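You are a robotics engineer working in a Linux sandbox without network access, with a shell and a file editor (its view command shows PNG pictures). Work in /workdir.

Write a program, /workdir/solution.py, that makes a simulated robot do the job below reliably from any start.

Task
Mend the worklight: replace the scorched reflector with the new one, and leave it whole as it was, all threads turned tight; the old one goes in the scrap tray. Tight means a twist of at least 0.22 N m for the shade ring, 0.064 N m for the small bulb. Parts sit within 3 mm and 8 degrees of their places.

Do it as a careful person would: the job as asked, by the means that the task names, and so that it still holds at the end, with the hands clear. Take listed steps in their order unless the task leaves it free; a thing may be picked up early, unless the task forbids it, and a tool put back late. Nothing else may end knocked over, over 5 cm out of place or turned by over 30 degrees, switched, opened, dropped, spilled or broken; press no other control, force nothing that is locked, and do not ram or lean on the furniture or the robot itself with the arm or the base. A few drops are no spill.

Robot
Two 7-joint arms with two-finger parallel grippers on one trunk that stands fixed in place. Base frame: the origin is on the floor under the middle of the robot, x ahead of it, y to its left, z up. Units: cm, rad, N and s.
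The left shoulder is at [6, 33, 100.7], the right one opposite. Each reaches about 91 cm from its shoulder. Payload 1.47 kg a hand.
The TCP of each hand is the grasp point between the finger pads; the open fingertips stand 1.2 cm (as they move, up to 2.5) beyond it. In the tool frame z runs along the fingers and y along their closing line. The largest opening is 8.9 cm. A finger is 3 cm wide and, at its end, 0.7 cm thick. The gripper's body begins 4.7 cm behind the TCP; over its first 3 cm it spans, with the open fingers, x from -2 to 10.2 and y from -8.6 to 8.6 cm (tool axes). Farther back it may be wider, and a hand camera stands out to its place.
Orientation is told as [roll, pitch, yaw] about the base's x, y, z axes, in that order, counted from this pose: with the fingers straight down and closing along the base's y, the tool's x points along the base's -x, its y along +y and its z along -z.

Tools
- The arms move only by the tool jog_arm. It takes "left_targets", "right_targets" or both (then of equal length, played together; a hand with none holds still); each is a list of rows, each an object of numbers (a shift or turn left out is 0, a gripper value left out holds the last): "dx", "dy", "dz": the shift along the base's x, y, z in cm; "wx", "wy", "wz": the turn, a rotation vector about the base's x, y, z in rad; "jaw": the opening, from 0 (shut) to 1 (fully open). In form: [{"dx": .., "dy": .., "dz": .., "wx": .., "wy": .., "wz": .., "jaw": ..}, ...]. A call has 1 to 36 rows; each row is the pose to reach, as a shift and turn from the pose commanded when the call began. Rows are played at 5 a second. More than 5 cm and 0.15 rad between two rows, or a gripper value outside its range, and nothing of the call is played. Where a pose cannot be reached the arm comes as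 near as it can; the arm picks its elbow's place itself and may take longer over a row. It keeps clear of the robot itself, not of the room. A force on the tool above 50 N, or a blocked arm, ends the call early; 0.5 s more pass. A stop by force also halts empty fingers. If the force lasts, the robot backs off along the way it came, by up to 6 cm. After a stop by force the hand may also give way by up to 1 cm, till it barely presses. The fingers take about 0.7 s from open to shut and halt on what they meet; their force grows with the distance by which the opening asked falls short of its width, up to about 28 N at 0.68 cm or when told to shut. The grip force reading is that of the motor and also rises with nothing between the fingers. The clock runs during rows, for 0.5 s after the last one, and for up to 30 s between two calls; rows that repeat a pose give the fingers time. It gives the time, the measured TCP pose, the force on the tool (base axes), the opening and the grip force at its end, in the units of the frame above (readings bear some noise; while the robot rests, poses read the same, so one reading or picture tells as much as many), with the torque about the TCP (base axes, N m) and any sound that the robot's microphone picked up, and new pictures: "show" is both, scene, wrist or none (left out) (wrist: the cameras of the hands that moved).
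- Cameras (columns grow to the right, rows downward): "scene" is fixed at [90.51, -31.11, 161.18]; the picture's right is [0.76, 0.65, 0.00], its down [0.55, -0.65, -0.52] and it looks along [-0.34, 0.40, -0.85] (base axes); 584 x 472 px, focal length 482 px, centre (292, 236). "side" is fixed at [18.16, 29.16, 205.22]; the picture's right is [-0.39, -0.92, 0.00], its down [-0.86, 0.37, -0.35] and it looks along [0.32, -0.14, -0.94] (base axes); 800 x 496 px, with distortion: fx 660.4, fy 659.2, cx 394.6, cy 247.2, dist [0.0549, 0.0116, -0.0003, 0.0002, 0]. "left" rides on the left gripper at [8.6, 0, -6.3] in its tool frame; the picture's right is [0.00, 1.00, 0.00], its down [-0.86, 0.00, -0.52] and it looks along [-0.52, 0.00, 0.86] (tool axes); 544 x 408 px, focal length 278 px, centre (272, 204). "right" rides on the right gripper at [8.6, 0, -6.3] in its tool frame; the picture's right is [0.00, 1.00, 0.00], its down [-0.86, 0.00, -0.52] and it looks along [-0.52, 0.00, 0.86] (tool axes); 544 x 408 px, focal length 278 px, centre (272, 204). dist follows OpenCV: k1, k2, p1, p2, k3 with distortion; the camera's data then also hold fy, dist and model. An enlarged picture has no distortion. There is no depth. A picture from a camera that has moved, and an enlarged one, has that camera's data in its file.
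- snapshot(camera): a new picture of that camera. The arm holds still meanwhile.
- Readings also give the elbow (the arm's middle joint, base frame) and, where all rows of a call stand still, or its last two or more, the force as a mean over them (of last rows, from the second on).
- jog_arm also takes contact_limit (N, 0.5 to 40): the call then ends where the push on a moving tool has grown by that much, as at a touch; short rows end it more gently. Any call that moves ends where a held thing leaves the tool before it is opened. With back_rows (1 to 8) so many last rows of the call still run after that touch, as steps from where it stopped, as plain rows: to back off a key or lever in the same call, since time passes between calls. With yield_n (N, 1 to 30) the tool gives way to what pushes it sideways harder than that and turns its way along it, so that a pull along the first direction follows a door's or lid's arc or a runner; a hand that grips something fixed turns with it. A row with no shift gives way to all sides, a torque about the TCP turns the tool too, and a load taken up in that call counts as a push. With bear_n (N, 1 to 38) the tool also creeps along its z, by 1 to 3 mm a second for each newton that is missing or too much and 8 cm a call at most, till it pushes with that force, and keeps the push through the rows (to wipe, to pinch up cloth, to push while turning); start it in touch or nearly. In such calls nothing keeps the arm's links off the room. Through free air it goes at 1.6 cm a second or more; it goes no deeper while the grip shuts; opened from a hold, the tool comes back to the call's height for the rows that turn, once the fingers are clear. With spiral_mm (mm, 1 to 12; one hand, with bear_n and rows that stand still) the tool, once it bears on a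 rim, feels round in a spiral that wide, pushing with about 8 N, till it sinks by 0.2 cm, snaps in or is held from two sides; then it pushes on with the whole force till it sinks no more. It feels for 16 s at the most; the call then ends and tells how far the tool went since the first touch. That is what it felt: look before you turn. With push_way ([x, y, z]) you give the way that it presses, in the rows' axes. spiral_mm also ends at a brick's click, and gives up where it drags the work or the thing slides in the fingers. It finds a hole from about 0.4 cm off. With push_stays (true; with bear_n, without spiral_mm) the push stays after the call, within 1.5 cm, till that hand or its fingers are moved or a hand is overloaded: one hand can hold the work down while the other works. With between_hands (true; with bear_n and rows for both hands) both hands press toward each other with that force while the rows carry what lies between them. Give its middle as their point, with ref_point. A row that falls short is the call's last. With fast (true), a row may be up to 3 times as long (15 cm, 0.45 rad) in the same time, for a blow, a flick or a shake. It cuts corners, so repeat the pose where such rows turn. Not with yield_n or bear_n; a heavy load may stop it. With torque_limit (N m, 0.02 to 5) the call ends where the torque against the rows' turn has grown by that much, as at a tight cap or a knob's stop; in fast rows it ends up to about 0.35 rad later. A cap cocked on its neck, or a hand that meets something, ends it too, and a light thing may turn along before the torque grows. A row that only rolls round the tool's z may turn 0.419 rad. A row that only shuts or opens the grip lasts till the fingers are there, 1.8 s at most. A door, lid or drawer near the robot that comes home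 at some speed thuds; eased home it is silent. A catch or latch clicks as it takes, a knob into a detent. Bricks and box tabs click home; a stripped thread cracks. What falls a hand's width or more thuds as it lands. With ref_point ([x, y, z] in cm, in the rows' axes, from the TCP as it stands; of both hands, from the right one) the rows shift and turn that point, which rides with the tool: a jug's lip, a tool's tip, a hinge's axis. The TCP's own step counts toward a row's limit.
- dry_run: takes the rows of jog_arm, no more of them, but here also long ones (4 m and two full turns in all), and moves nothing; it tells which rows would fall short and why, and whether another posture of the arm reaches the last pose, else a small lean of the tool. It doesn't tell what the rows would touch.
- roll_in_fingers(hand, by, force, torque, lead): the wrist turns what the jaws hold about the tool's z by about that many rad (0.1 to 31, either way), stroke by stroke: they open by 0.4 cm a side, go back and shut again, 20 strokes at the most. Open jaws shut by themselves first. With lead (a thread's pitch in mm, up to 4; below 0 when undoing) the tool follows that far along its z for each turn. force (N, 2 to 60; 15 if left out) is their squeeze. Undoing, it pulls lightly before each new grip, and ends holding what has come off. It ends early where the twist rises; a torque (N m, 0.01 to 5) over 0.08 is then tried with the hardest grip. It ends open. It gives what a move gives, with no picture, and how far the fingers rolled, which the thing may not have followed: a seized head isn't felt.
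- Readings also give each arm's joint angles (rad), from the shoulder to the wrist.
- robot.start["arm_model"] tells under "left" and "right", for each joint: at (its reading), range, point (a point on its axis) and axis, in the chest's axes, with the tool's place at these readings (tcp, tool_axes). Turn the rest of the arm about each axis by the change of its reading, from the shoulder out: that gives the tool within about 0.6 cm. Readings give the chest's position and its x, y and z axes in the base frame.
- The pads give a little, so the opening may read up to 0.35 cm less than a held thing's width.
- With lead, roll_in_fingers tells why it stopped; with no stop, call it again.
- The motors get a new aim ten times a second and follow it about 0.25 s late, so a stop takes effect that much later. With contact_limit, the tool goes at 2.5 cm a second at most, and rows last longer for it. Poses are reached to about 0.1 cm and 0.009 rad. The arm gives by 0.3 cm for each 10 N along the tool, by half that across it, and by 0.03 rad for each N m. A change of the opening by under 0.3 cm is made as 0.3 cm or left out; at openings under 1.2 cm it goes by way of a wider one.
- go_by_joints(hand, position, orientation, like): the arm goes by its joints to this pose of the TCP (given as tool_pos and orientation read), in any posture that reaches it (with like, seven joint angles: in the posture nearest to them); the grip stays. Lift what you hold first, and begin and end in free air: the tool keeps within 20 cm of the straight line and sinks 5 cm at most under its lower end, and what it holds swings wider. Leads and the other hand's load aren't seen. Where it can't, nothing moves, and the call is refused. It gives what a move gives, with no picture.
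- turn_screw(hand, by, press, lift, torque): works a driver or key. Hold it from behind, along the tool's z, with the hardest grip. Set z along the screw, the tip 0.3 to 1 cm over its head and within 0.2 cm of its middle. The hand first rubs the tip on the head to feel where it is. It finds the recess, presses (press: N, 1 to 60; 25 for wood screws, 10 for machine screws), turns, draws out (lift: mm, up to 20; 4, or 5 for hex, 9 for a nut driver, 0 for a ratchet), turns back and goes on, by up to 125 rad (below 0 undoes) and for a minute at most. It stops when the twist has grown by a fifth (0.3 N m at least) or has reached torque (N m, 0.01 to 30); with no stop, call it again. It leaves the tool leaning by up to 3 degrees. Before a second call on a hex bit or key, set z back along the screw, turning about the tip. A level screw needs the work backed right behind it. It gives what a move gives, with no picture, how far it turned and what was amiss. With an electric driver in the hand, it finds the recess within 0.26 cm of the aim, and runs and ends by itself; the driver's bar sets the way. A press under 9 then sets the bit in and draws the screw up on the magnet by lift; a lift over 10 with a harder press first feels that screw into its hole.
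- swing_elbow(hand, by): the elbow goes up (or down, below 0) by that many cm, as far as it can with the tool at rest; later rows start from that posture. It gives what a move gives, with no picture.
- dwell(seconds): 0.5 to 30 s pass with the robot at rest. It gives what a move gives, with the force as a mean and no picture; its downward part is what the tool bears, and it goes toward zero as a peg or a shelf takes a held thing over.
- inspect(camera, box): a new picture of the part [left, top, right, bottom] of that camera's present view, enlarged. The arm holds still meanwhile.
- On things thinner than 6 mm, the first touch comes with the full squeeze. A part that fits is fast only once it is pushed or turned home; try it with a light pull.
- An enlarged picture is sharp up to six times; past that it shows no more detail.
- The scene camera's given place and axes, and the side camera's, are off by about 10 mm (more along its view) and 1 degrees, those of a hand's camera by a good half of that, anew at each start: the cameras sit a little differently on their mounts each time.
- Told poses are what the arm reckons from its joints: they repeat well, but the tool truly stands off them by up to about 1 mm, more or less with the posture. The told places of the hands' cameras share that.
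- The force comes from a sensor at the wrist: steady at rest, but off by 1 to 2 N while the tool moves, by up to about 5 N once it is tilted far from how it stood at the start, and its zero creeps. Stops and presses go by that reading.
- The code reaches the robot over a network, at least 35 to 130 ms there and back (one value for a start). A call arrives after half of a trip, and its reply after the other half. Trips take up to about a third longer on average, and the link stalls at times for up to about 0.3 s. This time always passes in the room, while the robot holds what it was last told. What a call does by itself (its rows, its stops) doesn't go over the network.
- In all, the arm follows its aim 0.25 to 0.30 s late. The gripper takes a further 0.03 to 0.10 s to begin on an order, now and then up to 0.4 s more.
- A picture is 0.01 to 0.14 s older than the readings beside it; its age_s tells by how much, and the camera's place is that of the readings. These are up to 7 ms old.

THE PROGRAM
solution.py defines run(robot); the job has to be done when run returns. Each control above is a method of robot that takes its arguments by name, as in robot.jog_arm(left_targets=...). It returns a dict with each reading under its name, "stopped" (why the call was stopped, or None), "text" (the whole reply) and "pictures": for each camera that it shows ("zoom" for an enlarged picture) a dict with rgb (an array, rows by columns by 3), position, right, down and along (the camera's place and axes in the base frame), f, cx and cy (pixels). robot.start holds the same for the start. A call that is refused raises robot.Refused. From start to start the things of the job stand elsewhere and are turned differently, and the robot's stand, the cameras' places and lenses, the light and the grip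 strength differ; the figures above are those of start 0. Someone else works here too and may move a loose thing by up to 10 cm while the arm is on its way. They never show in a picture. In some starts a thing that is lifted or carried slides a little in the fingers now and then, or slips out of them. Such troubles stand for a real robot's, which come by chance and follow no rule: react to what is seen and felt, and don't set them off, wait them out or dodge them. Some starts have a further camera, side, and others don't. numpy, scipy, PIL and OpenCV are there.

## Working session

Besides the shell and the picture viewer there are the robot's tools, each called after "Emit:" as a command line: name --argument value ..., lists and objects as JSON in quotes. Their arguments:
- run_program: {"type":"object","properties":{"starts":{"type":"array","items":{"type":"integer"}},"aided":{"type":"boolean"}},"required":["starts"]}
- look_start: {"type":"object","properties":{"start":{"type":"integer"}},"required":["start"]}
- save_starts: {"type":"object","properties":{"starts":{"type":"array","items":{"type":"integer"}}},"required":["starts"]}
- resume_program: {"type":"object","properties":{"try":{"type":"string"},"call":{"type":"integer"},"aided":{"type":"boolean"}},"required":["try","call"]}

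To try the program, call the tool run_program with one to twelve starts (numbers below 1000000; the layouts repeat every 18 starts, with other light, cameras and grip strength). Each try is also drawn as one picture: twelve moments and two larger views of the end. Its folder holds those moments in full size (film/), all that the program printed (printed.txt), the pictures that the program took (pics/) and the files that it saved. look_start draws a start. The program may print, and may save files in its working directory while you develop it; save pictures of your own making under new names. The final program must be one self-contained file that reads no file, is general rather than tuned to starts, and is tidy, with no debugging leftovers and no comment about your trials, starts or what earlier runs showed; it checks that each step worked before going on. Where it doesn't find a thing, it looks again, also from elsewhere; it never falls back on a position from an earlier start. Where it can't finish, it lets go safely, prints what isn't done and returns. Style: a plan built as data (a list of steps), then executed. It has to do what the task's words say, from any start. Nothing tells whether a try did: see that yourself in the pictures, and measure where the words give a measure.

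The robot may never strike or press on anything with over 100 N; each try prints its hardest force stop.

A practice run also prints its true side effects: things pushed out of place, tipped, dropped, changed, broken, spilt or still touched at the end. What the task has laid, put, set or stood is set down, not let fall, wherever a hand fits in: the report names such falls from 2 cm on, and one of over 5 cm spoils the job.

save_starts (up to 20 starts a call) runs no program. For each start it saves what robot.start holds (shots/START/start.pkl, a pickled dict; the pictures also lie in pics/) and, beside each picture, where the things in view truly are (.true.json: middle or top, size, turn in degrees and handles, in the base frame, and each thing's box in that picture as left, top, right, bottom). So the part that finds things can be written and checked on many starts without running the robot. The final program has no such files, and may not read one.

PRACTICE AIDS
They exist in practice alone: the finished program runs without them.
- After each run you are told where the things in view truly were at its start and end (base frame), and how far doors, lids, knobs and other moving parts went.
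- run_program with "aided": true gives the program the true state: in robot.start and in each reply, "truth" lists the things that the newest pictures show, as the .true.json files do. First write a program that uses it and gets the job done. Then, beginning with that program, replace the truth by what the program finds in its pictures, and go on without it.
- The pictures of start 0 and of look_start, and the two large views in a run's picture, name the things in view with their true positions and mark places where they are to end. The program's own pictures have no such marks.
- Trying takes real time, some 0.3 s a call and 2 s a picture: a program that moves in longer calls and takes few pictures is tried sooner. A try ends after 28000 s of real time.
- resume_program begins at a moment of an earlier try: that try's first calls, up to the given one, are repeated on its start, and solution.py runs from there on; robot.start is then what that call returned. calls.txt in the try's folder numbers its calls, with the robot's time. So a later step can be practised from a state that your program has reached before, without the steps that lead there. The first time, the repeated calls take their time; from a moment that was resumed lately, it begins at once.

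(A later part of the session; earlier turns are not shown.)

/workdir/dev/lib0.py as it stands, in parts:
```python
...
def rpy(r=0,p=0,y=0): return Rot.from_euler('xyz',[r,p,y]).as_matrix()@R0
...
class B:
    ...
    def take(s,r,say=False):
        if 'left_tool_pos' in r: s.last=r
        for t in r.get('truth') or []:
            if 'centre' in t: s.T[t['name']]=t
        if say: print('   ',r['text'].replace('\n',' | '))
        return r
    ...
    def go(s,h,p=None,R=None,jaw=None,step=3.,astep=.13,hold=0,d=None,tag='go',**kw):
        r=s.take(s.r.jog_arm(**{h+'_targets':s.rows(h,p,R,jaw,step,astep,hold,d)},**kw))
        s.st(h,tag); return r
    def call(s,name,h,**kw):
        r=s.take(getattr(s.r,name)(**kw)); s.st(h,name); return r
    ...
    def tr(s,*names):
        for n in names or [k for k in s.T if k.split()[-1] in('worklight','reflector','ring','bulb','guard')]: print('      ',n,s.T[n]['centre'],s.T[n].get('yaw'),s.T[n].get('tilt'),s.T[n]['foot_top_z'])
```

```bash
cd /workdir; cat runs/011_start11/printed.txt | cut -c1-230
```

```text
go right t 439.9 p [54.99, 1.46, 83.12] o [0.0, 0.0, -1.501] F [0.2, -0.1, -0.1] T [0.01, 0.04, -0.01] w 7.03 0.1 j7 -0.843  
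clock: 439.9
left_tool_pos: [41.96, 26.0, 102.13]
left_orientation: [0.004, 0.0, -0.005]
left_wrist_force: [-0.1, 0.2, 0.0]
left_mean force: [-0.12, 0.26, -0.07]
left_wrist_torque: [-0.03, -0.01, 0.0]
left_grip_width: 1.79
left_gripper_force: 0.2
left_joint angles: [2.051, -1.477, -0.876, 2.129, -1.073, 2.086, -1.941]
left_elbow: [22.89, 56.69, 106.81]
right_tool_pos: [54.99, 1.46, 83.12]
right_orientation: [0.0, 0.0, -1.501]
right_wrist_force: [0.2, -0.1, -0.1]
right_mean force: [0.11, -0.04, -0.1]
right_wrist_torque: [0.01, 0.04, -0.01]
right_grip_width: 7.03
right_gripper_force: 0.1
right_joint angles: [0.265, 0.62, 0.426, 1.639, -0.3, 0.948, -0.843]
right_elbow: [25.61, -25.4, 121.8]
right joints allow a turn about the tool's z of: [4.538, -2.443]
chest position: [-0.01, -0.0, 100.7]
chest axes: [[1.0, 0.0, 0.0], [0.0, 1.0, 0.0], [0.0, 0.0, 1.0]]
clock: 442.6
left_tool_pos: [41.96, 26.0, 102.13]
left_orientation: [0.004, 0.0, -0.005]
left_wrist_force: [-0.1, 0.3, 0.0]
left_mean force: [-0.12, 0.26, -0.06]
left_wrist_torque: [-0.03, -0.01, 0.0]
left_grip_width: 1.79
left_gripper_force: 0.1
left_joint angles: [2.051, -1.477, -0.876, 2.129, -1.073, 2.086, -1.943]
left_elbow: [22.89, 56.69, 106.81]
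right_tool_pos: [54.99, 1.47, 83.13]
right_orientation: [0.0, 0.0, -1.501]
right_wrist_force: [0.1, -0.1, -0.1]
right_mean force: [0.11, -0.1, -0.11]
right_wrist_torque: [0.02, 0.02, -0.01]
right_grip_width: 7.03
right_gripper_force: 0.0
right_joint angles: [0.265, 0.62, 0.426, 1.639, -0.3, 0.948, -0.843]
right_elbow: [25.61, -25.4, 121.8]
chest position: [-0.01, -0.0, 100.7]
chest axes: [[1.0, 0.0, 0.0], [0.0, 1.0, 0.0], [0.0, 0.0, 1.0]]
go right t 444.4 p [54.98, 1.47, 83.14] o [0.002, -0.002, -1.501] F [-2.2, -2.1, 0.7] T [0.04, -0.09, 0.02] w 5.81 28.0 j7 -0.841  
-1.51 [-1.5, -1.0, 0.6] [0.04, -0.26, 0.37] 5.81 ['left_mean force: [-0.13, 0.26, -0.03]', 'right_mean force: [-0.12, -0.56, 0.28]']
-1.534 [-1.7, -0.7, 1.4] [0.03, 0.0, 0.23] 5.81 ['left_mean force: [-0.12, 0.26, 0.04]', 'right_mean force: [-0.08, 0.12, 0.34]']
-1.555 [-1.5, 0.0, 0.0] [0.04, -0.39, 0.25] 5.81 ['left_mean force: [-0.13, 0.26, 0.07]', 'right_mean force: [0.24, 0.26, 0.42]']
-1.572 [-1.0, -0.7, 1.2] [0.01, 0.17, 0.24] 5.81 ['left_mean force: [-0.13, 0.27, 0.05]', 'right_mean force: [0.28, 0.16, 0.45]']
-1.595 [0.8, -0.2, 0.6] [0.02, 0.55, 0.13] 5.81 ['left_mean force: [-0.13, 0.28, 0.02]', 'right_mean force: [0.4, 0.03, 0.46]']
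-1.616 [2.1, 0.5, -0.3] [0.07, 0.34, -0.02] 5.81 ['left_mean force: [-0.14, 0.28, 0.01]', 'right_mean force: [0.5, -0.06, 0.44]']
-1.634 [-0.5, 2.0, 0.1] [0.08, 0.17, 0.2] 5.81 ['left_mean force: [-0.12, 0.3, 0.03]', 'right_mean force: [-0.08, 1.89, 0.15]']
-1.653 [0.7, 2.1, 0.0] [0.12, 0.45, 0.19] 5.81 ['left_mean force: [-0.16, 0.3, 0.0]', 'right_mean force: [0.54, 2.66, -0.11]']
       worklight [55.1, 1.5, 77.3] -64.0 0 [72.0, 82.6]
       shade ring [55.1, 1.5, 81.5] 23.0 0 [80.6, 82.5]
       new reflector [55.1, 1.4, 81.9] -109.0 0 [80.4, 83.4]
-1.677 [0.8, 0.4, 0.7] [0.06, 0.5, 0.1] 5.81 ['left_mean force: [-0.13, 0.28, -0.02]', 'right_mean force: [0.01, 1.08, 0.44]']
-1.693 [-1.2, 0.4, 0.0] [-0.01, -0.4, 0.29] 5.81 ['left_mean force: [-0.13, 0.29, -0.01]', 'right_mean force: [0.4, 0.5, 0.38]']
-1.714 [3.6, 2.1, -0.2] [0.03, -0.01, 0.1] 5.81 ['left_mean force: [-0.13, 0.28, -0.02]', 'right_mean force: [1.95, 1.15, 0.07]']
-1.736 [1.8, 0.3, -0.3] [0.07, 0.43, 0.02] 5.81 ['left_mean force: [-0.15, 0.26, -0.02]', 'right_mean force: [0.58, 0.0, 0.45]']
       worklight [55.1, 1.4, 77.3] -67.0 0 [72.0, 82.6]
       shade ring [55.1, 1.4, 81.5] 20.0 0 [80.6, 82.5]
       new reflector [55.1, 1.4, 81.9] -112.0 0 [80.4, 83.4]
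-1.721 [-2.4, -0.4, 0.3] [-0.04, -0.37, 0.05] 5.81 ['left_mean force: [-0.19, 0.27, -0.02]', 'right_mean force: [-0.63, 0.07, 0.38]']
-1.704 [-3.0, -0.9, 1.7] [-0.01, -0.06, 0.05] 5.81 ['left_mean force: [-0.21, 0.29, -0.01]', 'right_mean force: [-0.89, 0.03, 0.4]']
-1.681 [0.6, 1.4, -0.4] [0.03, -0.18, -0.04] 5.81 ['left_mean force: [-0.24, 0.26, 0.0]', 'right_mean force: [-0.44, 0.54, -0.28]']
-1.665 [-1.5, 1.2, -0.2] [0.08, -0.11, -0.17] 5.81 ['left_mean force: [-0.23, 0.25, -0.04]', 'right_mean force: [-2.47, 0.38, -0.26]']
-1.644 [-2.9, -1.5, -0.2] [-0.02, -0.26, -0.06] 5.81 ['left_mean force: [-0.25, 0.24, -0.04]', 'right_mean force: [-3.38, -1.44, -0.2]']
-1.621 [-2.3, -1.6, -0.2] [-0.03, -0.17, -0.04] 5.81 ['left_mean force: [-0.27, 0.22, -0.02]', 'right_mean force: [-2.79, -2.19, -0.36]']
-1.602 [1.3, 1.0, -0.3] [0.07, 0.23, -0.11] 5.81 ['left_mean force: [-0.28, 0.24, -0.02]', 'right_mean force: [-0.86, -0.37, -0.39]']
-1.581 [-3.4, -1.2, -0.2] [0.06, -0.11, -0.05] 5.81 ['left_mean force: [-0.28, 0.23, -0.03]', 'right_mean force: [-1.15, 0.0, -0.46]']
-1.564 [-3.6, -2.7, -0.2] [-0.08, -0.14, -0.07] 5.81 ['left_mean force: [-0.28, 0.24, 0.0]', 'right_mean force: [-2.63, -1.91, -0.26]']
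-1.544 [-3.3, -3.3, -0.2] [-0.07, -0.1, -0.18] 5.81 ['left_mean force: [-0.29, 0.24, 0.02]', 'right_mean force: [-2.37, -2.44, -0.22]']
       worklight [55.1, 1.4, 77.3] -58.0 0 [72.0, 82.6]
       shade ring [55.1, 1.4, 81.5] 29.0 0 [80.6, 82.5]
       new reflector [55.1, 1.3, 81.9] -103.0 0 [80.4, 83.4]
-1.489 [1.1, 0.9, -0.4] [0.07, 0.24, -0.11] 5.81 ['left_mean force: [-0.3, 0.28, 0.05]', 'right_mean force: [-0.32, -0.21, -0.48]']
-1.442 [-2.3, -1.6, 1.3] [0.05, -0.01, -0.02] 5.78 ['left_mean force: [-0.29, 0.3, 0.06]', 'right_mean force: [-0.8, -0.18, 0.0]']
-1.397 [-0.3, -1.0, -0.4] [0.03, -0.27, -0.24] 5.78 ['left_mean force: [-0.3, 0.27, 0.03]', 'right_mean force: [-0.04, -0.47, -0.4]']
-1.342 [-3.8, -0.6, 1.3] [0.02, -0.01, 0.0] 5.66 ['left_mean force: [-0.31, 0.25, 0.02]', 'right_mean force: [-1.54, 0.34, -0.14]']
-1.297 [-3.1, -0.2, -0.2] [0.0, -0.2, -0.04] 5.62 ['left_mean force: [-0.28, 0.24, 0.04]', 'right_mean force: [-2.67, -0.19, 0.11]']
-1.25 [-3.0, -1.7, 0.3] [0.01, 0.01, -0.31] 5.62 ['left_mean force: [-0.28, 0.25, 0.04]', 'right_mean force: [-2.78, -1.39, 0.29]']
       worklight [55.0, 1.4, 77.3] -55.0 0 [72.0, 82.6]
       shade ring [55.0, 1.4, 81.5] 35.0 0 [80.6, 82.5]
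       new reflector [55.0, 1.4, 81.9] -100.0 0 [80.4, 83.4]
-1.143 [-3.3, -2.3, 0.5] [-0.01, 0.05, -0.09] 5.62 ['left_mean force: [-0.23, 0.26, 0.03]', 'right_mean force: [-2.79, -1.79, 0.25]']
-1.038 [-2.2, -1.8, 0.1] [0.05, 0.02, -0.03] 5.62 ['left_mean force: [-0.23, 0.27, -0.01]', 'right_mean force: [-2.48, -2.0, 0.39]']
-0.939 [-2.3, -2.5, 0.8] [0.0, 0.06, -0.01] 5.62 ['left_mean force: [-0.24, 0.28, 0.0]', 'right_mean force: [-1.58, -1.74, 0.4]']
-0.843 [0.8, 0.5, -0.1] [-0.19, 0.21, 0.03] 5.62 ['left_mean force: [-0.25, 0.28, 0.01]', 'right_mean force: [0.75, 0.6, -0.23]']
-0.74 [-1.3, -2.5, 0.5] [-0.24, 0.18, 0.01] 5.62 ['left_mean force: [-0.23, 0.27, -0.01]', 'right_mean force: [-1.14, -2.32, 0.69]']
-0.642 [-2.2, -2.5, 0.6] [-0.13, 0.14, -0.01] 5.62 ['left_mean force: [-0.22, 0.26, 0.0]', 'right_mean force: [-2.0, -2.29, 0.52]']
       worklight [55.0, 1.4, 77.3] -55.0 0 [72.0, 82.6]
       shade ring [55.0, 1.4, 81.6] 69.0 0 [80.6, 82.5]
       new reflector [55.0, 1.4, 81.9] -100.0 0 [80.4, 83.4]
-0.74 [-2.2, -3.5, 0.5] [0.0, 0.03, 0.01] 5.62 ['left_mean force: [-0.18, 0.27, -0.01]', 'right_mean force: [-2.4, -3.48, 0.58]']
-0.834 [0.4, 0.2, -0.3] [0.01, 0.02, 0.01] 5.62 ['left_mean force: [-0.17, 0.25, -0.01]', 'right_mean force: [-0.4, -0.82, -0.28]']
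-0.941 [0.1, -0.6, -0.3] [-0.02, 0.04, 0.04] 5.59 ['left_mean force: [-0.2, 0.25, -0.04]', 'right_mean force: [-0.09, -1.01, -0.17]']
-1.037 [-0.1, -0.1, -0.3] [0.0, 0.0, 0.02] 5.59 ['left_mean force: [-0.19, 0.26, -0.02]', 'right_mean force: [0.04, -0.08, -0.23]']
-1.138 [-0.3, -1.2, 1.0] [0.12, 0.25, 0.07] 5.59 ['left_mean force: [-0.21, 0.26, -0.02]', 'right_mean force: [0.73, -0.28, 0.19]']
       worklight [55.0, 1.4, 77.3] -55.0 0 [72.0, 82.6]
       shade ring [55.0, 1.4, 81.5] 41.0 0 [80.6, 82.5]
       new reflector [55.0, 1.4, 81.9] -100.0 0 [80.4, 83.4]
-1.174 [1.4, 0.2, -0.1] [-0.11, 0.25, 0.16] 5.59 ['left_mean force: [-0.2, 0.25, -0.05]', 'right_mean force: [1.46, 0.27, -0.21]']
-1.211 [0.6, -1.0, 1.0] [0.01, 0.39, 0.22] 5.59 ['left_mean force: [-0.2, 0.24, -0.02]', 'right_mean force: [1.34, -0.22, 0.18]']
-1.249 [1.4, -0.2, -0.2] [-0.09, 0.14, 0.33] 5.59 ['left_mean force: [-0.17, 0.23, 0.01]', 'right_mean force: [1.49, -0.11, -0.08]']
-1.294 [0.2, 0.3, -0.4] [-0.08, -0.05, 0.27] 5.59 ['left_mean force: [-0.16, 0.22, -0.01]', 'right_mean force: [-0.75, -1.69, 0.81]']
-1.337 [-1.8, -0.3, 0.2] [0.17, -0.4, 0.2] 5.59 ['left_mean force: [-0.18, 0.21, 0.01]', 'right_mean force: [-0.02, -0.13, 0.62]']
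-1.374 [0.6, 2.7, -0.3] [0.09, -0.12, 0.04] 5.62 ['left_mean force: [-0.18, 0.23, 0.0]', 'right_mean force: [-1.0, 0.5, 0.72]']
-1.414 [0.0, 1.6, 0.1] [0.05, 0.43, 0.1] 5.62 ['left_mean force: [-0.21, 0.22, 0.0]', 'right_mean force: [-0.59, 1.66, 0.22]']
-1.459 [-0.9, -0.1, 1.3] [0.03, 0.38, 0.14] 5.62 ['left_mean force: [-0.22, 0.19, -0.01]', 'right_mean force: [0.29, 0.92, 0.17]']
-1.492 [-0.9, -0.4, 1.2] [0.05, 0.35, 0.16] 5.62 ['left_mean force: [-0.22, 0.19, -0.02]', 'right_mean force: [0.0, 0.44, 0.4]']
-1.538 [1.5, 0.2, -0.1] [0.12, 0.59, 0.04] 5.62 ['left_mean force: [-0.22, 0.19, -0.01]', 'right_mean force: [0.26, 0.48, 0.37]']
-1.576 [-2.3, -0.9, 0.6] [-0.13, -0.29, 0.1] 5.62 ['left_mean force: [-0.22, 0.21, -0.03]', 'right_mean force: [0.26, -0.74, 0.81]']
-1.614 [2.3, 1.2, -0.4] [0.03, -0.02, 0.03] 5.62 ['left_mean force: [-0.21, 0.19, -0.03]', 'right_mean force: [0.33, -0.47, -0.32]']
       worklight [55.1, 1.5, 77.3] -71.0 0 [72.0, 82.6]
       shade ring [55.1, 1.5, 81.5] 14.0 0 [80.6, 82.5]
       new reflector [55.1, 1.4, 81.9] -116.0 0 [80.4, 83.4]
```

```bash
cd /workdir; cat > dev/e8.py <<'E'
def twist(b,h,steps,names,n=4,**kw):
    for a in steps:
        r=b.take(b.r.jog_arm(**{h+'_targets':[{'wz':-a}]*n},**kw))
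        print(r['clock'],r[h+'_tool_pos'][2],r[h+'_orientation'][2],r[h+'_wrist_force'],r[h+'_wrist_torque'],r[h+'_grip_width'],[l[:80] for l in r['text'].split('\n') if 'heard' in l or 'stop' in l])
    b.take(b.r.snapshot(camera=h)); b.tr(*names)
def run(robot):
    b=B(robot); h='right'
    x,y=55.1,1.5
    N=('worklight','shade ring','new reflector')
    twist(b,h,[0],N,bear_n=15)
    twist(b,h,[-.05]*8,N,bear_n=15)
    twist(b,h,[.03]*8,N,bear_n=15)
    twist(b,h,[.03]*6,N,bear_n=15)
    twist(b,h,[.03]*6,N)
    b.go(h,jaw=.8,hold=3)
    b.go(h,d=[0,0,12],show='wrist');b.tr(*N)
E
cat dev/lib0.py dev/e8.py > solution.py; tail -1 runs/011_start11/calls.txt
```

```text
172 531.6 s snapshot
```

Emit:
resume_program --try "runs/011_start11" --call 172 --aided true

```text
start 11: the program ran to its end; ended at 579 s after 36 calls; force stops 0; side effects: none; picture: runs/012_start11/film.png
truly, at the start (base frame, cm): worklight middle [55.0, 1.6, 77.3], turned -55.0 degrees; new reflector middle [55.7, 23.3, 73.5], turned -97.0 degrees; shade ring middle [55.0, 1.6, 81.5], turned -55.0 degrees; small bulb middle [55.0, 1.6, 84.3], turned -55.0 degrees; wire guard middle [55.0, 1.6, 85.4], turned -55.0 degrees; scorched reflector middle [55.0, 1.6, 81.9], turned -55.0 degrees; scrap tray top [58.0, -25.0, 72.4], turned -85.0 degrees; scrap tray middle [58.0, -25.0, 73.7], turned -85.0 degrees; orange tester screwdriver middle [73.0, 20.1, 72.6], turned -12.0 degrees; white plug middle [77.2, 17.9, 74.0], turned 161.0 degrees
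truly, at the end (base frame, cm): worklight middle [55.2, 1.7, 77.3], turned -74.0 degrees; new reflector middle [55.2, 1.6, 81.9], turned -122.0 degrees; shade ring middle [55.2, 1.7, 81.5], turned 4.0 degrees; small bulb middle [52.0, 14.4, 75.7], turned 179.0 degrees; wire guard middle [62.1, 12.7, 75.6], turned -42.0 degrees; scorched reflector middle [58.0, -24.3, 73.9], turned -54.0 degrees; scrap tray top [58.0, -24.3, 72.4], turned -85.0 degrees; orange tester screwdriver middle [73.0, 20.1, 72.6], turned -12.0 degrees; white plug middle [79.7, 10.0, 73.7], turned 85.0 degrees; white plug middle [77.8, 14.1, 73.3], turned -151.0 degrees; scrap tray middle [58.0, -24.3, 73.7], turned -85.0 degrees; white plug middle [77.2, 17.9, 74.0], turned 161.0 degrees; steel colander middle [82.5, 15.6, 76.3], turned -117.0 degrees; white plug middle [83.5, 9.2, 73.7], turned -82.0 degrees; worklight leaflet middle [84.3, -16.3, 85.3], turned -89.0 degrees; white plug middle [84.3, 13.7, 73.3], turned 150.0 degrees
.74 []
545.1 82.75 -1.22 [-7.5, -2.9, 15.3] [-0.18, 0.28, -0.08] 5.74 []
       worklight [55.1, 1.5, 77.3] -71.0 0 [72.0, 82.6]
       shade ring [55.1, 1.5, 81.6] 29.0 0 [80.6, 82.5]
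       new reflector [55.1, 1.5, 81.9] -110.0 0 [80.4, 83.4]
546.7 82.75 -1.242 [-7.1, -2.8, 14.9] [-0.2, 0.27, 0.04] 5.74 []
548.2 82.75 -1.276 [-7.8, -3.1, 15.7] [-0.26, 0.28, 0.1] 5.74 []
549.7 82.75 -1.306 [-6.5, -1.9, 14.2] [-0.14, 0.23, 0.14] 5.74 []
551.2 82.74 -1.335 [-6.2, -3.4, 15.4] [-0.19, 0.3, 0.2] 5.74 []
552.7 82.74 -1.361 [-6.4, -3.8, 16.1] [-0.29, 0.41, 0.27] 5.74 []
554.1 82.74 -1.384 [-5.7, -3.2, 15.1] [-0.21, 0.32, 0.31] 5.74 []
555.6 82.74 -1.419 [-6.4, -4.4, 15.6] [-0.18, 0.3, 0.3] 5.66 []
557.1 82.76 -1.447 [-6.3, -4.5, 15.4] [-0.2, 0.38, 0.29] 5.66 []
       worklight [55.1, 1.5, 77.3] -71.0 0 [72.0, 82.6]
       shade ring [55.1, 1.5, 81.5] 19.0 0 [80.6, 82.5]
       new reflector [55.1, 1.5, 81.9] -116.0 0 [80.4, 83.4]
558.7 82.76 -1.478 [-6.8, -5.2, 14.9] [-0.18, 0.26, 0.35] 5.62 []
560.2 82.77 -1.502 [-6.8, -5.1, 14.6] [-0.16, 0.26, 0.43] 5.59 []
561.7 82.77 -1.532 [-7.4, -6.0, 15.5] [-0.21, 0.3, 0.49] 5.59 []
563.2 82.77 -1.561 [-7.0, -6.2, 15.4] [-0.23, 0.34, 0.56] 5.59 []
564.7 82.77 -1.586 [-6.4, -5.9, 14.7] [-0.12, 0.27, 0.61] 5.59 []
566.1 82.77 -1.621 [-6.5, -5.6, 14.4] [-0.17, 0.25, 0.64] 5.59 []
       worklight [55.1, 1.5, 77.3] -71.0 0 [72.0, 82.6]
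       shade ring [55.1, 1.5, 81.5] 12.0 0 [80.6, 82.5]
       new reflector [55.1, 1.5, 81.9] -118.0 0 [80.4, 83.4]
567.8 82.77 -1.646 [-6.0, -4.9, 14.2] [-0.18, 0.33, 0.63] 5.59 []
569.3 82.77 -1.679 [-6.0, -4.6, 14.2] [-0.2, 0.27, 0.68] 5.59 []
570.8 82.78 -1.707 [-5.6, -4.8, 14.0] [-0.15, 0.26, 0.77] 5.62 []
572.2 82.78 -1.736 [-3.9, -3.5, 13.3] [-0.17, 0.3, 0.74] 5.62 []
573.7 82.78 -1.766 [-3.6, -3.6, 13.6] [-0.13, 0.24, 0.82] 5.62 []
575.2 82.78 -1.792 [-3.6, -3.7, 13.5] [-0.07, 0.3, 0.82] 5.62 []
       worklight [55.2, 1.7, 77.3] -74.0 0 [72.0, 82.6]
       shade ring [55.2, 1.7, 81.5] 4.0 0 [80.6, 82.5]
       new reflector [55.2, 1.6, 81.9] -122.0 0 [80.4, 83.4]
go right t 577.5 p [55.13, 1.69, 82.79] o [0.002, 0.004, -1.796] F [0.0, -0.1, -0.7] T [0.0, 0.01, 0.0] w 7.14 0.1 j7 -0.572  
go right t 579.0 p [54.96, 1.48, 93.69] o [0.0, 0.003, -1.822] F [0.0, -0.3, -0.9] T [0.04, 0.02, -0.02] w 7.14 0.0 j7 -0.588  
       worklight [55.2, 1.7, 77.3] -74.0 0 [72.0, 82.6]
       shade ring [55.2, 1.7, 81.5] 4.0 0 [80.6, 82.5]
       new reflector [55.2, 1.6, 81.9] -122.0 0 [80.4, 83.4]
```

```bash
cd /workdir; head -16 runs/012_start11/printed.txt; cat > dev/e9.py <<'E'
def twist(b,h,steps,names,n=4,**kw):
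    for a in steps:
        r=b.take(b.r.jog_arm(**{h+'_targets':[{'wz':-a}]*n},**kw))
        print(r['clock'],r[h+'_tool_pos'][2],r[h+'_orientation'][2],r[h+'_wrist_force'],r[h+'_wrist_torque'],r[h+'_grip_width'],[l[:80] for l in r['text'].split('\n') if 'heard' in l or 'stop' in l])
    b.take(b.r.snapshot(camera=h)); b.tr(*names)
def run(robot):
    b=B(robot); h='right'
    x,y=55.2,1.7
    N=('worklight','small bulb')
    b.go(h,[52,14.4,92],rpy(0,0,-1.9),jaw=.62)
    b.go(h,[52,14.4,78],contact_limit=3)
    b.go(h,jaw=0,hold=3)
    b.go(h,d=[0,0,15])
    b.go(h,[x,y,93],rpy(0,0,-.1))
    b.go(h,[x,y,89.3],rpy(0,0,-.1),show='wrist');b.tr(*N)
    b.go(h,d=[0,0,-3],step=.15,contact_limit=3,show='wrist');b.tr(*N)
    for i in range(3):
        b.call('roll_in_fingers',h,hand=h,by=30,force=15,lead=3.6,torque=.05)
        r=b.last
        b.go(h,show='wrist'); b.tr(*N)
        if r['stopped']: break
    b.go(h,R=rpy(0,0,-1),hold=1)
    b.go(h,jaw=0,hold=3)
    twist(b,h,[0],N,bear_n=6)
    twist(b,h,[-.1]*5,N,bear_n=6)
    twist(b,h,[.05]*10,N,bear_n=6)
    twist(b,h,[.04]*6,N,bear_n=6)
E
cat dev/lib0.py dev/e9.py > solution.py; tail -1 runs/012_start11/calls.txt
```

```text
533.1 83.02 -1.616 [-7.3, -6.0, 16.2] [-0.01, 0.41, -0.03] 5.62 []
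       worklight [55.1, 1.5, 77.3] -71.0 0 [72.0, 82.6]
       shade ring [55.1, 1.5, 81.5] 14.0 0 [80.6, 82.5]
       new reflector [55.1, 1.5, 81.9] -116.0 0 [80.4, 83.4]
534.7 82.99 -1.583 [-6.9, -5.0, 16.5] [-0.13, 0.47, -0.49] 5.59 []
536.2 82.93 -1.533 [-6.1, -2.1, 13.8] [-0.06, 0.24, -0.46] 5.66 []
537.7 82.76 -1.483 [-7.2, -3.3, 15.4] [-0.09, 0.26, -0.41] 5.74 []
539.2 82.75 -1.435 [-6.4, -2.8, 15.2] [-0.17, 0.32, -0.4] 5.74 []
540.6 82.75 -1.375 [-6.7, -3.1, 15.5] [-0.16, 0.3, -0.29] 5.74 []
542.1 82.75 -1.325 [-7.9, -2.7, 15.5] [-0.22, 0.34, -0.21] 5.74 []
543.6 82.75 -1.274 [-7.6, -2.7, 15.0] [-0.1, 0.17, -0.13] 5.74 []
545.1 82.75 -1.22 [-7.5, -2.9, 15.3] [-0.18, 0.28, -0.08] 5.74 []
       worklight [55.1, 1.5, 77.3] -71.0 0 [72.0, 82.6]
       shade ring [55.1, 1.5, 81.6] 29.0 0 [80.6, 82.5]
       new reflector [55.1, 1.5, 81.9] -110.0 0 [80.4, 83.4]
546.7 82.75 -1.242 [-7.1, -2.8, 14.9] [-0.2, 0.27, 0.04] 5.74 []
208 579.0 s jog_arm
```

Emit:
resume_program --try "runs/012_start11" --call 208 --aided true

```text
start 11: the program ran to its end; ended at 714 s after 37 calls; force stops 0; side effects: lamp globe is still touched; picture: runs/013_start11/film.png
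truly, at the start (base frame, cm): worklight middle [55.0, 1.6, 77.3], turned -55.0 degrees; new reflector middle [55.7, 23.3, 73.5], turned -97.0 degrees; shade ring middle [55.0, 1.6, 81.5], turned -55.0 degrees; small bulb middle [55.0, 1.6, 84.3], turned -55.0 degrees; wire guard middle [55.0, 1.6, 85.4], turned -55.0 degrees; scorched reflector middle [55.0, 1.6, 81.9], turned -55.0 degrees; scrap tray top [58.0, -25.0, 72.4], turned -85.0 degrees; scrap tray middle [58.0, -25.0, 73.7], turned -85.0 degrees; orange tester screwdriver middle [73.0, 20.1, 72.6], turned -12.0 degrees; white plug middle [77.2, 17.9, 74.0], turned 161.0 degrees
truly, at the end (base frame, cm): worklight middle [55.2, 1.7, 77.3], turned -74.0 degrees; new reflector middle [55.2, 1.7, 81.9], turned -123.0 degrees; shade ring middle [55.2, 1.7, 81.5], turned 3.0 degrees; small bulb middle [55.2, 1.7, 84.3], turned 161.0 degrees; wire guard middle [62.1, 12.7, 75.6], turned -42.0 degrees; scorched reflector middle [58.0, -24.3, 73.9], turned -54.0 degrees; scrap tray top [58.0, -24.3, 72.4], turned -85.0 degrees; orange tester screwdriver middle [73.0, 20.1, 72.6], turned -12.0 degrees; white plug middle [79.7, 10.0, 73.7], turned 85.0 degrees; white plug middle [77.8, 14.1, 73.3], turned -151.0 degrees; white plug middle [77.2, 17.9, 74.0], turned 161.0 degrees; scrap tray middle [58.0, -24.3, 73.7], turned -85.0 degrees; white plug middle [83.5, 9.2, 73.7], turned -82.0 degrees; steel colander middle [82.5, 15.6, 76.3], turned -117.0 degrees; white plug middle [84.3, 13.7, 73.3], turned 150.0 degrees; worklight leaflet middle [84.3, -16.3, 85.3], turned -89.0 degrees
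e wrist rose to the torque asked for ['fingers rolled: 20.071', 'strokes: 8', 'stopped: the twist at the wrist rose to the torque asked for']
go right t 673.5 p [55.08, 1.73, 87.08] o [-0.011, 0.004, 2.19] F [0.1, -0.1, -0.6] T [0.01, 0.02, 0.01] w 6.27 0.0 j7 1.557  
       worklight [55.2, 1.6, 77.3] -74.0 0 [72.0, 82.6]
       small bulb [55.2, 1.6, 84.3] 174.0 0 [80.7, 88.0]
go right t 679.2 p [55.07, 1.71, 87.1] o [0.002, 0.004, -1.002] F [0.0, -0.4, -0.6] T [0.05, 0.01, 0.0] w 6.27 0.0 j7 -1.337  
go right t 680.9 p [55.11, 1.72, 87.11] o [0.002, 0.004, -1.002] F [-0.1, -0.5, 2.0] T [0.02, 0.03, 0.0] w 4.48 27.8 j7 -1.337  
682.4 87.11 -1.002 [-2.0, -2.3, 6.8] [-0.03, 0.12, 0.0] 4.48 []
       worklight [55.2, 1.6, 77.3] -74.0 0 [72.0, 82.6]
       small bulb [55.2, 1.6, 84.3] 174.0 0 [80.6, 88.0]
684.0 87.12 -0.906 [-2.4, -2.0, 6.9] [0.0, 0.11, -0.08] 4.48 []
685.5 87.12 -0.805 [-1.6, -2.0, 5.7] [-0.02, 0.06, -0.04] 4.48 []
687.0 87.13 -0.703 [-2.0, -1.7, 5.6] [0.0, 0.08, -0.03] 4.48 []
688.5 87.13 -0.604 [-2.3, -2.5, 6.9] [-0.03, 0.12, -0.03] 4.48 []
690.0 87.14 -0.504 [-2.6, -2.8, 6.8] [-0.01, 0.09, -0.04] 4.48 []
       worklight [55.2, 1.6, 77.3] -74.0 0 [72.0, 82.6]
       small bulb [55.2, 1.7, 84.4] -158.0 0 [80.7, 88.0]
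691.6 87.14 -0.55 [-2.4, -2.7, 6.8] [-0.04, 0.11, 0.01] 4.48 []
693.1 87.13 -0.597 [-1.7, -2.1, 5.4] [-0.02, 0.08, 0.01] 4.48 []
694.6 87.13 -0.649 [-1.6, -2.0, 5.4] [-0.01, 0.1, 0.02] 4.48 []
696.0 87.13 -0.7 [-1.8, -1.8, 5.5] [0.01, 0.08, 0.02] 4.48 []
697.5 87.12 -0.752 [-1.5, -1.8, 5.5] [-0.03, 0.1, 0.01] 4.48 []
699.0 87.12 -0.801 [-1.4, -2.1, 5.5] [0.01, 0.08, 0.03] 4.48 []
700.5 87.12 -0.848 [-1.5, -1.9, 5.4] [0.01, 0.08, 0.03] 4.48 []
702.0 87.11 -0.897 [-1.5, -1.4, 5.5] [0.0, 0.1, 0.05] 4.48 []
703.4 87.11 -0.946 [-1.5, -1.5, 5.3] [-0.03, 0.08, 0.06] 4.48 []
704.9 87.11 -0.998 [-1.9, -2.4, 6.9] [-0.02, 0.12, 0.08] 4.48 []
       worklight [55.2, 1.7, 77.3] -74.0 0 [72.0, 82.6]
       small bulb [55.2, 1.7, 84.3] 174.0 0 [80.6, 88.0]
706.6 87.1 -1.038 [-1.6, -1.9, 5.2] [-0.01, 0.04, 0.04] 4.48 []
708.1 87.1 -1.075 [-2.0, -2.2, 6.8] [-0.03, 0.13, 0.1] 4.48 []
709.5 87.1 -1.114 [-2.1, -2.2, 6.7] [0.0, 0.11, 0.09] 4.48 []
711.0 87.09 -1.16 [-2.1, -2.3, 6.6] [-0.02, 0.11, 0.1] 4.48 []
712.5 87.09 -1.196 [-1.5, -1.8, 5.0] [-0.01, 0.11, 0.1] 4.48 []
714.0 87.09 -1.223 [-2.0, -3.0, 6.7] [0.01, 0.11, 0.61] 4.48 []
       worklight [55.2, 1.7, 77.3] -74.0 0 [72.0, 82.6]
       small bulb [55.2, 1.7, 84.3] 161.0 0 [80.6, 88.0]
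```

```bash
cd /workdir; cat runs/013_start11/printed.txt | cut -c1-330 | head -32
```

```text
go right t 581.5 p [52.12, 14.38, 92.14] o [-0.004, 0.002, -1.897] F [0.1, -0.2, -0.6] T [0.01, 0.02, -0.01] w 5.55 0.0 j7 -0.323  
go right t 588.6 p [51.96, 14.5, 77.96] o [-0.004, 0.002, -1.897] F [0.1, -0.1, -0.7] T [0.0, 0.03, -0.01] w 5.55 0.1 j7 -0.288  
go right t 590.3 p [51.97, 14.51, 77.98] o [-0.004, 0.002, -1.897] F [0.1, -0.1, -0.6] T [0.01, 0.02, -0.01] w 4.26 27.6 j7 -0.288  
go right t 592.0 p [51.91, 14.4, 92.8] o [-0.005, 0.0, -1.897] F [0.3, 0.0, -1.5] T [-0.02, 0.05, -0.01] w 4.26 27.5 j7 -0.326  
go right t 595.7 p [55.26, 1.74, 93.16] o [0.003, -0.003, -0.103] F [0.1, -0.2, -0.9] T [0.02, 0.01, -0.01] w 4.26 27.8 j7 -2.199  
go right t 596.8 p [55.17, 1.78, 89.27] o [-0.002, -0.002, -0.096] F [0.3, -0.1, -0.9] T [0.0, 0.05, -0.01] w 4.26 27.7 j7 -2.185  
       worklight [55.2, 1.7, 77.3] -74.0 0 [72.0, 82.6]
       small bulb [55.3, 1.7, 87.0] -78.0 0 [83.3, 90.7]
go right t 599.4 p [55.15, 1.74, 88.08] o [-0.004, 0.002, -0.096] F [-0.4, -0.3, -0.4] T [0.02, 0.03, 0.0] w 4.26 27.7 j7 -2.18 stopped in row 10 (right hand): the force on the tool changed by as mu 
       worklight [55.2, 1.7, 77.3] -74.0 0 [72.0, 82.6]
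       small bulb [55.3, 1.7, 85.8] -78.0 0 [82.1, 89.5]
roll_in_fingers right t 672.7 p [55.08, 1.74, 87.08] o [-0.011, 0.004, 2.19] F [0.0, -0.2, -0.5] T [0.02, 0.0, 0.0] w 6.27 0.0 j7 1.557 the twist at the wrist rose to the torque asked for ['fingers rolled: 20.071', 'strokes: 8', 'stopped: the twist at the wrist rose to the torque asked for']
go right t 673.5 p [55.08, 1.73, 87.08] o [-0.011, 0.004, 2.19] F [0.1, -0.1, -0.6] T [0.01, 0.02, 0.01] w 6.27 0.0 j7 1.557  
       worklight [55.2, 1.6, 77.3] -74.0 0 [72.0, 82.6]
       small bulb [55.2, 1.6, 84.3] 174.0 0 [80.7, 88.0]
go right t 679.2 p [55.07, 1.71, 87.1] o [0.002, 0.004, -1.002] F [0.0, -0.4, -0.6] T [0.05, 0.01, 0.0] w 6.27 0.0 j7 -1.337  
go right t 680.9 p [55.11, 1.72, 87.11] o [0.002, 0.004, -1.002] F [-0.1, -0.5, 2.0] T [0.02, 0.03, 0.0] w 4.48 27.8 j7 -1.337  
682.4 87.11 -1.002 [-2.0, -2.3, 6.8] [-0.03, 0.12, 0.0] 4.48 []
       worklight [55.2, 1.6, 77.3] -74.0 0 [72.0, 82.6]
       small bulb [55.2, 1.6, 84.3] 174.0 0 [80.6, 88.0]
684.0 87.12 -0.906 [-2.4, -2.0, 6.9] [0.0, 0.11, -0.08] 4.48 []
685.5 87.12 -0.805 [-1.6, -2.0, 5.7] [-0.02, 0.06, -0.04] 4.48 []
687.0 87.13 -0.703 [-2.0, -1.7, 5.6] [0.0, 0.08, -0.03] 4.48 []
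688.5 87.13 -0.604 [-2.3, -2.5, 6.9] [-0.03, 0.12, -0.03] 4.48 []
690.0 87.14 -0.504 [-2.6, -2.8, 6.8] [-0.01, 0.09, -0.04] 4.48 []
       worklight [55.2, 1.6, 77.3] -74.0 0 [72.0, 82.6]
       small bulb [55.2, 1.7, 84.4] -158.0 0 [80.7, 88.0]
691.6 87.14 -0.55 [-2.4, -2.7, 6.8] [-0.04, 0.11, 0.01] 4.48 []
693.1 87.13 -0.597 [-1.7, -2.1, 5.4] [-0.02, 0.08, 0.01] 4.48 []
694.6 87.13 -0.649 [-1.6, -2.0, 5.4] [-0.01, 0.1, 0.02] 4.48 []
696.0 87.13 -0.7 [-1.8, -1.8, 5.5] [0.01, 0.08, 0.02] 4.48 []
697.5 87.12 -0.752 [-1.5, -1.8, 5.5] [-0.03, 0.1, 0.01] 4.48 []
```

```bash
cd /workdir; cat > dev/e10.py <<'E'
def run(robot):
    b=B(robot); h='right'
    x,y=55.2,1.7
    N=('worklight','wire guard')
    b.go(h,jaw=.8,hold=3)
    b.go(h,d=[0,0,10])
    b.go(h,[42,-25,100],rpy())
    h='left'
    b.go(h,[62.1,12.7,92],rpy(0,0,.6),jaw=.8)
    b.go(h,[62.1,12.7,76.7],contact_limit=3,show='wrist')
    b.go(h,jaw=0,hold=3,show='wrist')
    b.go(h,d=[0,0,18],show='wrist');b.tr(*N)
    b.go(h,[x,y,94],rpy(0,0,.6),show='wrist');b.tr(*N)
    b.go(h,[x,y,88],rpy(0,0,.6),contact_limit=3)
    for dx,dy in [(0,0),(.1,0),(.2,0),(.3,0),(0,.2),(0,-.2),(-.2,0)]:
        b.go(h,[x+dx,y+dy,87.8],rpy(0,0,.6),hold=1,tag='--')
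        b.go(h,d=[0,0,-2],step=.1,contact_limit=3,show='wrist');b.tr('wire guard')
        b.go(h,d=[0,0,1.5],step=.3)
    b.go(h,[x,y,87.8],rpy(0,0,.6),hold=1,tag='--')
    b.go(h,d=[0,0,-2.5],step=.1,contact_limit=15,show='wrist');b.tr('wire guard')
    b.go(h,jaw=.8,hold=3)
    b.go(h,d=[0,0,10],show='wrist');b.tr()
E
cat dev/lib0.py dev/e10.py > solution.py; tail -1 runs/013_start11/calls.txt
```

```text
245 714.1 s snapshot
```

Emit:
resume_program --try "runs/013_start11" --call 245 --aided true

```text
start 11: the program ran to its end; ended at 786 s after 34 calls; force stops 0; side effects: none; picture: runs/014_start11/film.png
truly, at the start (base frame, cm): worklight middle [55.0, 1.6, 77.3], turned -55.0 degrees; new reflector middle [55.7, 23.3, 73.5], turned -97.0 degrees; shade ring middle [55.0, 1.6, 81.5], turned -55.0 degrees; small bulb middle [55.0, 1.6, 84.3], turned -55.0 degrees; wire guard middle [55.0, 1.6, 85.4], turned -55.0 degrees; scorched reflector middle [55.0, 1.6, 81.9], turned -55.0 degrees; scrap tray top [58.0, -25.0, 72.4], turned -85.0 degrees; scrap tray middle [58.0, -25.0, 73.7], turned -85.0 degrees; orange tester screwdriver middle [73.0, 20.1, 72.6], turned -12.0 degrees; white plug middle [77.2, 17.9, 74.0], turned 161.0 degrees
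truly, at the end (base frame, cm): worklight middle [55.2, 1.7, 77.3], turned -75.0 degrees; new reflector middle [55.2, 1.7, 81.9], turned -123.0 degrees; shade ring middle [55.2, 1.7, 81.5], turned 3.0 degrees; small bulb middle [55.2, 1.7, 84.3], turned 160.0 degrees; wire guard middle [55.2, 1.7, 85.5], turned -41.0 degrees; scorched reflector middle [58.0, -24.3, 73.9], turned -54.0 degrees; scrap tray top [58.0, -24.3, 72.4], turned -85.0 degrees; scrap tray middle [58.0, -24.3, 73.7], turned -85.0 degrees; orange tester screwdriver middle [73.0, 20.1, 72.6], turned -12.0 degrees; white plug middle [79.7, 10.0, 73.7], turned 85.0 degrees; white plug middle [77.8, 14.1, 73.3], turned -151.0 degrees; white plug middle [77.2, 17.9, 74.0], turned 161.0 degrees; steel colander middle [82.5, 15.6, 76.3], turned -117.0 degrees; worklight leaflet middle [84.3, -16.3, 85.3], turned -89.0 degrees; white plug middle [83.5, 9.2, 73.7], turned -82.0 degrees; white plug middle [84.3, 13.7, 73.3], turned 150.0 degrees
t t 761.8 p [55.17, 1.99, 87.79] o [-0.002, 0.002, 0.602] F [0.1, 0.4, -0.7] T [-0.03, -0.02, 0.01] w 5.24 27.8 j7 -1.3  
go left t 764.0 p [55.17, 1.94, 87.3] o [-0.002, -0.002, 0.6] F [-0.1, -0.9, -0.1] T [-0.04, 0.0, 0.0] w 5.24 27.8 j7 -1.299 stopped in row 8 (left hand): the force on the tool changed by as much 
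       wire guard [55.1, 1.9, 86.1] -41.0 0 [82.4, 89.7]
go left t 765.7 p [55.15, 1.92, 88.83] o [-0.002, -0.004, 0.6] F [-0.4, 0.1, -0.6] T [-0.01, -0.05, 0.0] w 5.24 28.3 j7 -1.302  
-- left t 766.8 p [55.22, 1.53, 87.78] o [0.003, 0.007, 0.6] F [-0.1, 0.2, -0.7] T [-0.03, -0.02, 0.01] w 5.24 27.1 j7 -1.306  
go left t 769.1 p [55.26, 1.58, 87.24] o [0.005, 0.007, 0.6] F [0.1, 0.9, -0.4] T [0.01, -0.04, 0.0] w 5.24 27.9 j7 -1.306 stopped in row 8 (left hand): the force on the tool changed by as much 
       wire guard [55.2, 1.6, 86.0] -41.0 0 [82.4, 89.6]
go left t 770.7 p [55.23, 1.49, 88.8] o [0.003, 0.007, 0.6] F [-0.3, 0.0, -0.7] T [0.03, -0.04, 0.0] w 5.24 27.4 j7 -1.309  
-- left t 771.8 p [54.96, 1.67, 87.79] o [-0.001, -0.003, 0.6] F [-0.3, 0.0, -0.6] T [0.01, -0.06, 0.0] w 5.24 27.7 j7 -1.295  
go left t 774.3 p [55.09, 1.76, 87.21] o [-0.003, -0.005, 0.602] F [1.8, -0.3, 0.1] T [-0.01, -0.09, 0.0] w 5.24 28.1 j7 -1.295 stopped in row 9 (left hand): the force on the tool changed by as much 
       wire guard [55.0, 1.7, 86.0] -41.0 1 [82.3, 89.6]
go left t 776.0 p [54.98, 1.71, 88.8] o [-0.002, -0.004, 0.6] F [-0.3, 0.1, -0.7] T [0.0, -0.05, 0.0] w 5.24 28.0 j7 -1.3  
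-- left t 777.1 p [55.17, 1.73, 87.75] o [-0.002, -0.004, 0.6] F [-0.2, 0.3, -0.5] T [-0.04, -0.03, 0.0] w 5.24 27.6 j7 -1.3  
go left t 782.0 p [55.22, 1.67, 86.71] o [-0.002, -0.004, 0.6] F [-0.6, 0.5, 0.9] T [0.01, -0.02, 0.0] w 5.24 27.6 j7 -1.3 stopped in row 21 (left hand): the force on the tool changed by as muc 
       wire guard [55.2, 1.6, 85.5] -41.0 0 [81.9, 89.1]
go left t 783.9 p [55.22, 1.67, 86.71] o [-0.002, -0.004, 0.6] F [-0.4, 0.1, 0.1] T [0.0, -0.06, 0.0] w 7.11 0.1 j7 -1.3  
go left t 785.5 p [55.19, 1.71, 96.67] o [0.004, 0.0, 0.599] F [-0.2, 0.2, -0.1] T [-0.02, -0.02, 0.0] w 7.11 0.0 j7 -1.347  
       worklight [55.2, 1.7, 77.3] -75.0 0 [72.0, 82.6]
       new reflector [55.2, 1.7, 81.9] -123.0 0 [80.4, 83.4]
       shade ring [55.2, 1.7, 81.5] 3.0 0 [80.6, 82.5]
       small bulb [55.2, 1.7, 84.3] 160.0 0 [80.6, 88.0]
       wire guard [55.2, 1.7, 85.5] -41.0 0 [81.9, 89.1]
       scorched reflector [58.0, -24.3, 73.9] -54.0 0 [72.4, 75.4]
```

```bash
cd /workdir; cat runs/014_start11/printed.txt | cut -c1-250 | grep -v '^--'
```

```text
go right t 716.5 p [55.14, 1.74, 87.03] o [0.01, 0.004, -1.239] F [0.1, -0.3, -0.5] T [0.02, 0.01, 0.01] w 7.07 0.0 j7 -1.114  
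go right t 718.0 p [55.05, 1.74, 96.72] o [0.007, 0.003, -1.265] F [0.2, -0.4, -0.7] T [0.04, 0.03, -0.01] w 7.07 0.1 j7 -1.124  
go right t 720.8 p [41.99, -25.05, 100.03] o [0.0, 0.004, 0.004] F [0.2, -0.2, -0.4] T [0.03, 0.03, -0.01] w 7.07 0.1 j7 -3.019  
go left t 723.4 p [62.05, 12.74, 92.03] o [0.003, -0.002, 0.599] F [-0.4, -0.1, -0.5] T [0.0, -0.04, -0.02] w 7.11 0.1 j7 -1.555  
go left t 730.5 p [62.13, 12.68, 76.83] o [0.002, -0.001, 0.599] F [-0.1, -0.4, 0.8] T [0.01, 0.06, 0.02] w 7.11 0.1 j7 -1.525 stopped in row 6 (left hand): the force on the tool changed by as much 
go left t 732.2 p [62.13, 12.69, 76.84] o [0.004, 0.002, 0.601] F [0.1, -0.2, 0.2] T [0.03, 0.01, 0.0] w 5.24 28.3 j7 -1.525  
go left t 734.1 p [62.15, 12.71, 94.8] o [0.004, 0.0, 0.601] F [0.1, 0.6, -1.0] T [-0.07, -0.01, 0.0] w 5.24 27.9 j7 -1.573  
       worklight [55.2, 1.7, 77.3] -75.0 0 [72.0, 82.6]
       wire guard [62.1, 12.7, 93.6] -41.0 0 [90.0, 97.2]
go left t 735.8 p [55.14, 1.71, 93.97] o [-0.004, -0.004, 0.602] F [0.0, 0.2, -0.7] T [-0.02, -0.01, -0.01] w 5.24 27.7 j7 -1.314  
       worklight [55.2, 1.7, 77.3] -75.0 0 [72.0, 82.6]
       wire guard [55.1, 1.7, 92.7] -41.0 0 [89.1, 96.4]
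go left t 738.9 p [55.21, 1.64, 88.03] o [0.002, 0.007, 0.6] F [0.4, 0.0, -0.4] T [0.01, 0.06, 0.0] w 5.24 27.8 j7 -1.302  
go left t 743.6 p [55.23, 1.68, 86.71] o [-0.004, -0.004, 0.6] F [-0.1, 0.0, 0.4] T [0.04, 0.0, 0.01] w 5.24 27.7 j7 -1.293 stopped in row 14 (left hand): the force on the tool changed by as muc 
       wire guard [55.2, 1.7, 85.5] -41.0 0 [81.9, 89.1]
go left t 745.3 p [55.18, 1.72, 88.26] o [-0.004, -0.004, 0.6] F [0.0, -0.1, -0.8] T [0.02, 0.0, -0.01] w 5.24 27.9 j7 -1.297  
go left t 748.9 p [55.32, 1.67, 87.18] o [0.005, 0.0, 0.6] F [-0.9, 0.2, -0.3] T [0.03, 0.01, 0.01] w 5.24 27.7 j7 -1.3 stopped in row 9 (left hand): the force on the tool changed by as much 
       wire guard [55.3, 1.6, 85.9] -41.0 0 [82.3, 89.6]
go left t 750.6 p [55.31, 1.69, 88.72] o [0.005, 0.0, 0.6] F [-0.1, 0.1, -0.5] T [-0.01, 0.0, 0.0] w 5.24 28.2 j7 -1.306  
go left t 753.9 p [55.41, 1.67, 87.29] o [0.0, -0.002, 0.6] F [-0.8, 0.5, 0.4] T [-0.01, 0.01, 0.0] w 5.24 27.4 j7 -1.3 stopped in row 8 (left hand): the force on the tool changed by as much 
       wire guard [55.3, 1.7, 86.0] -41.0 0 [82.4, 89.7]
go left t 755.6 p [55.41, 1.73, 88.77] o [0.0, -0.004, 0.6] F [-0.2, 0.2, -0.7] T [-0.03, -0.03, -0.01] w 5.24 27.1 j7 -1.306  
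go left t 758.9 p [55.5, 1.67, 87.35] o [-0.003, 0.005, 0.6] F [-0.4, -0.1, 0.1] T [0.01, -0.05, 0.0] w 5.24 27.9 j7 -1.307 stopped in row 8 (left hand): the force on the tool changed by as much 
       wire guard [55.4, 1.6, 86.1] -41.0 0 [82.5, 89.8]
go left t 760.5 p [55.56, 1.64, 88.87] o [-0.003, 0.005, 0.6] F [-0.3, 0.2, -0.7] T [-0.02, -0.03, -0.01] w 5.24 27.9 j7 -1.312  
go left t 764.0 p [55.17, 1.94, 87.3] o [-0.002, -0.002, 0.6] F [-0.1, -0.9, -0.1] T [-0.04, 0.0, 0.0] w 5.24 27.8 j7 -1.299 stopped in row 8 (left hand): the force on the tool changed by as much 
       wire guard [55.1, 1.9, 86.1] -41.0 0 [82.4, 89.7]
go left t 765.7 p [55.15, 1.92, 88.83] o [-0.002, -0.004, 0.6] F [-0.4, 0.1, -0.6] T [-0.01, -0.05, 0.0] w 5.24 28.3 j7 -1.302  
go left t 769.1 p [55.26, 1.58, 87.24] o [0.005, 0.007, 0.6] F [0.1, 0.9, -0.4] T [0.01, -0.04, 0.0] w 5.24 27.9 j7 -1.306 stopped in row 8 (left hand): the force on the tool changed by as much 
       wire guard [55.2, 1.6, 86.0] -41.0 0 [82.4, 89.6]
go left t 770.7 p [55.23, 1.49, 88.8] o [0.003, 0.007, 0.6] F [-0.3, 0.0, -0.7] T [0.03, -0.04, 0.0] w 5.24 27.4 j7 -1.309  
go left t 774.3 p [55.09, 1.76, 87.21] o [-0.003, -0.005, 0.602] F [1.8, -0.3, 0.1] T [-0.01, -0.09, 0.0] w 5.24 28.1 j7 -1.295 stopped in row 9 (left hand): the force on the tool changed by as much 
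       wire guard [55.0, 1.7, 86.0] -41.0 1 [82.3, 89.6]
go left t 776.0 p [54.98, 1.71, 88.8] o [-0.002, -0.004, 0.6] F [-0.3, 0.1, -0.7] T [0.0, -0.05, 0.0] w 5.24 28.0 j7 -1.3  
go left t 782.0 p [55.22, 1.67, 86.71] o [-0.002, -0.004, 0.6] F [-0.6, 0.5, 0.9] T [0.01, -0.02, 0.0] w 5.24 27.6 j7 -1.3 stopped in row 21 (left hand): the force on the tool changed by as muc 
       wire guard [55.2, 1.6, 85.5] -41.0 0 [81.9, 89.1]
go left t 783.9 p [55.22, 1.67, 86.71] o [-0.002, -0.004, 0.6] F [-0.4, 0.1, 0.1] T [0.0, -0.06, 0.0] w 7.11 0.1 j7 -1.3  
go left t 785.5 p [55.19, 1.71, 96.67] o [0.004, 0.0, 0.599] F [-0.2, 0.2, -0.1] T [-0.02, -0.02, 0.0] w 7.11 0.0 j7 -1.347  
       worklight [55.2, 1.7, 77.3] -75.0 0 [72.0, 82.6]
       new reflector [55.2, 1.7, 81.9] -123.0 0 [80.4, 83.4]
       shade ring [55.2, 1.7, 81.5] 3.0 0 [80.6, 82.5]
       small bulb [55.2, 1.7, 84.3] 160.0 0 [80.6, 88.0]
       wire guard [55.2, 1.7, 85.5] -41.0 0 [81.9, 89.1]
       scorched reflector [58.0, -24.3, 73.9] -54.0 0 [72.4, 75.4]
```

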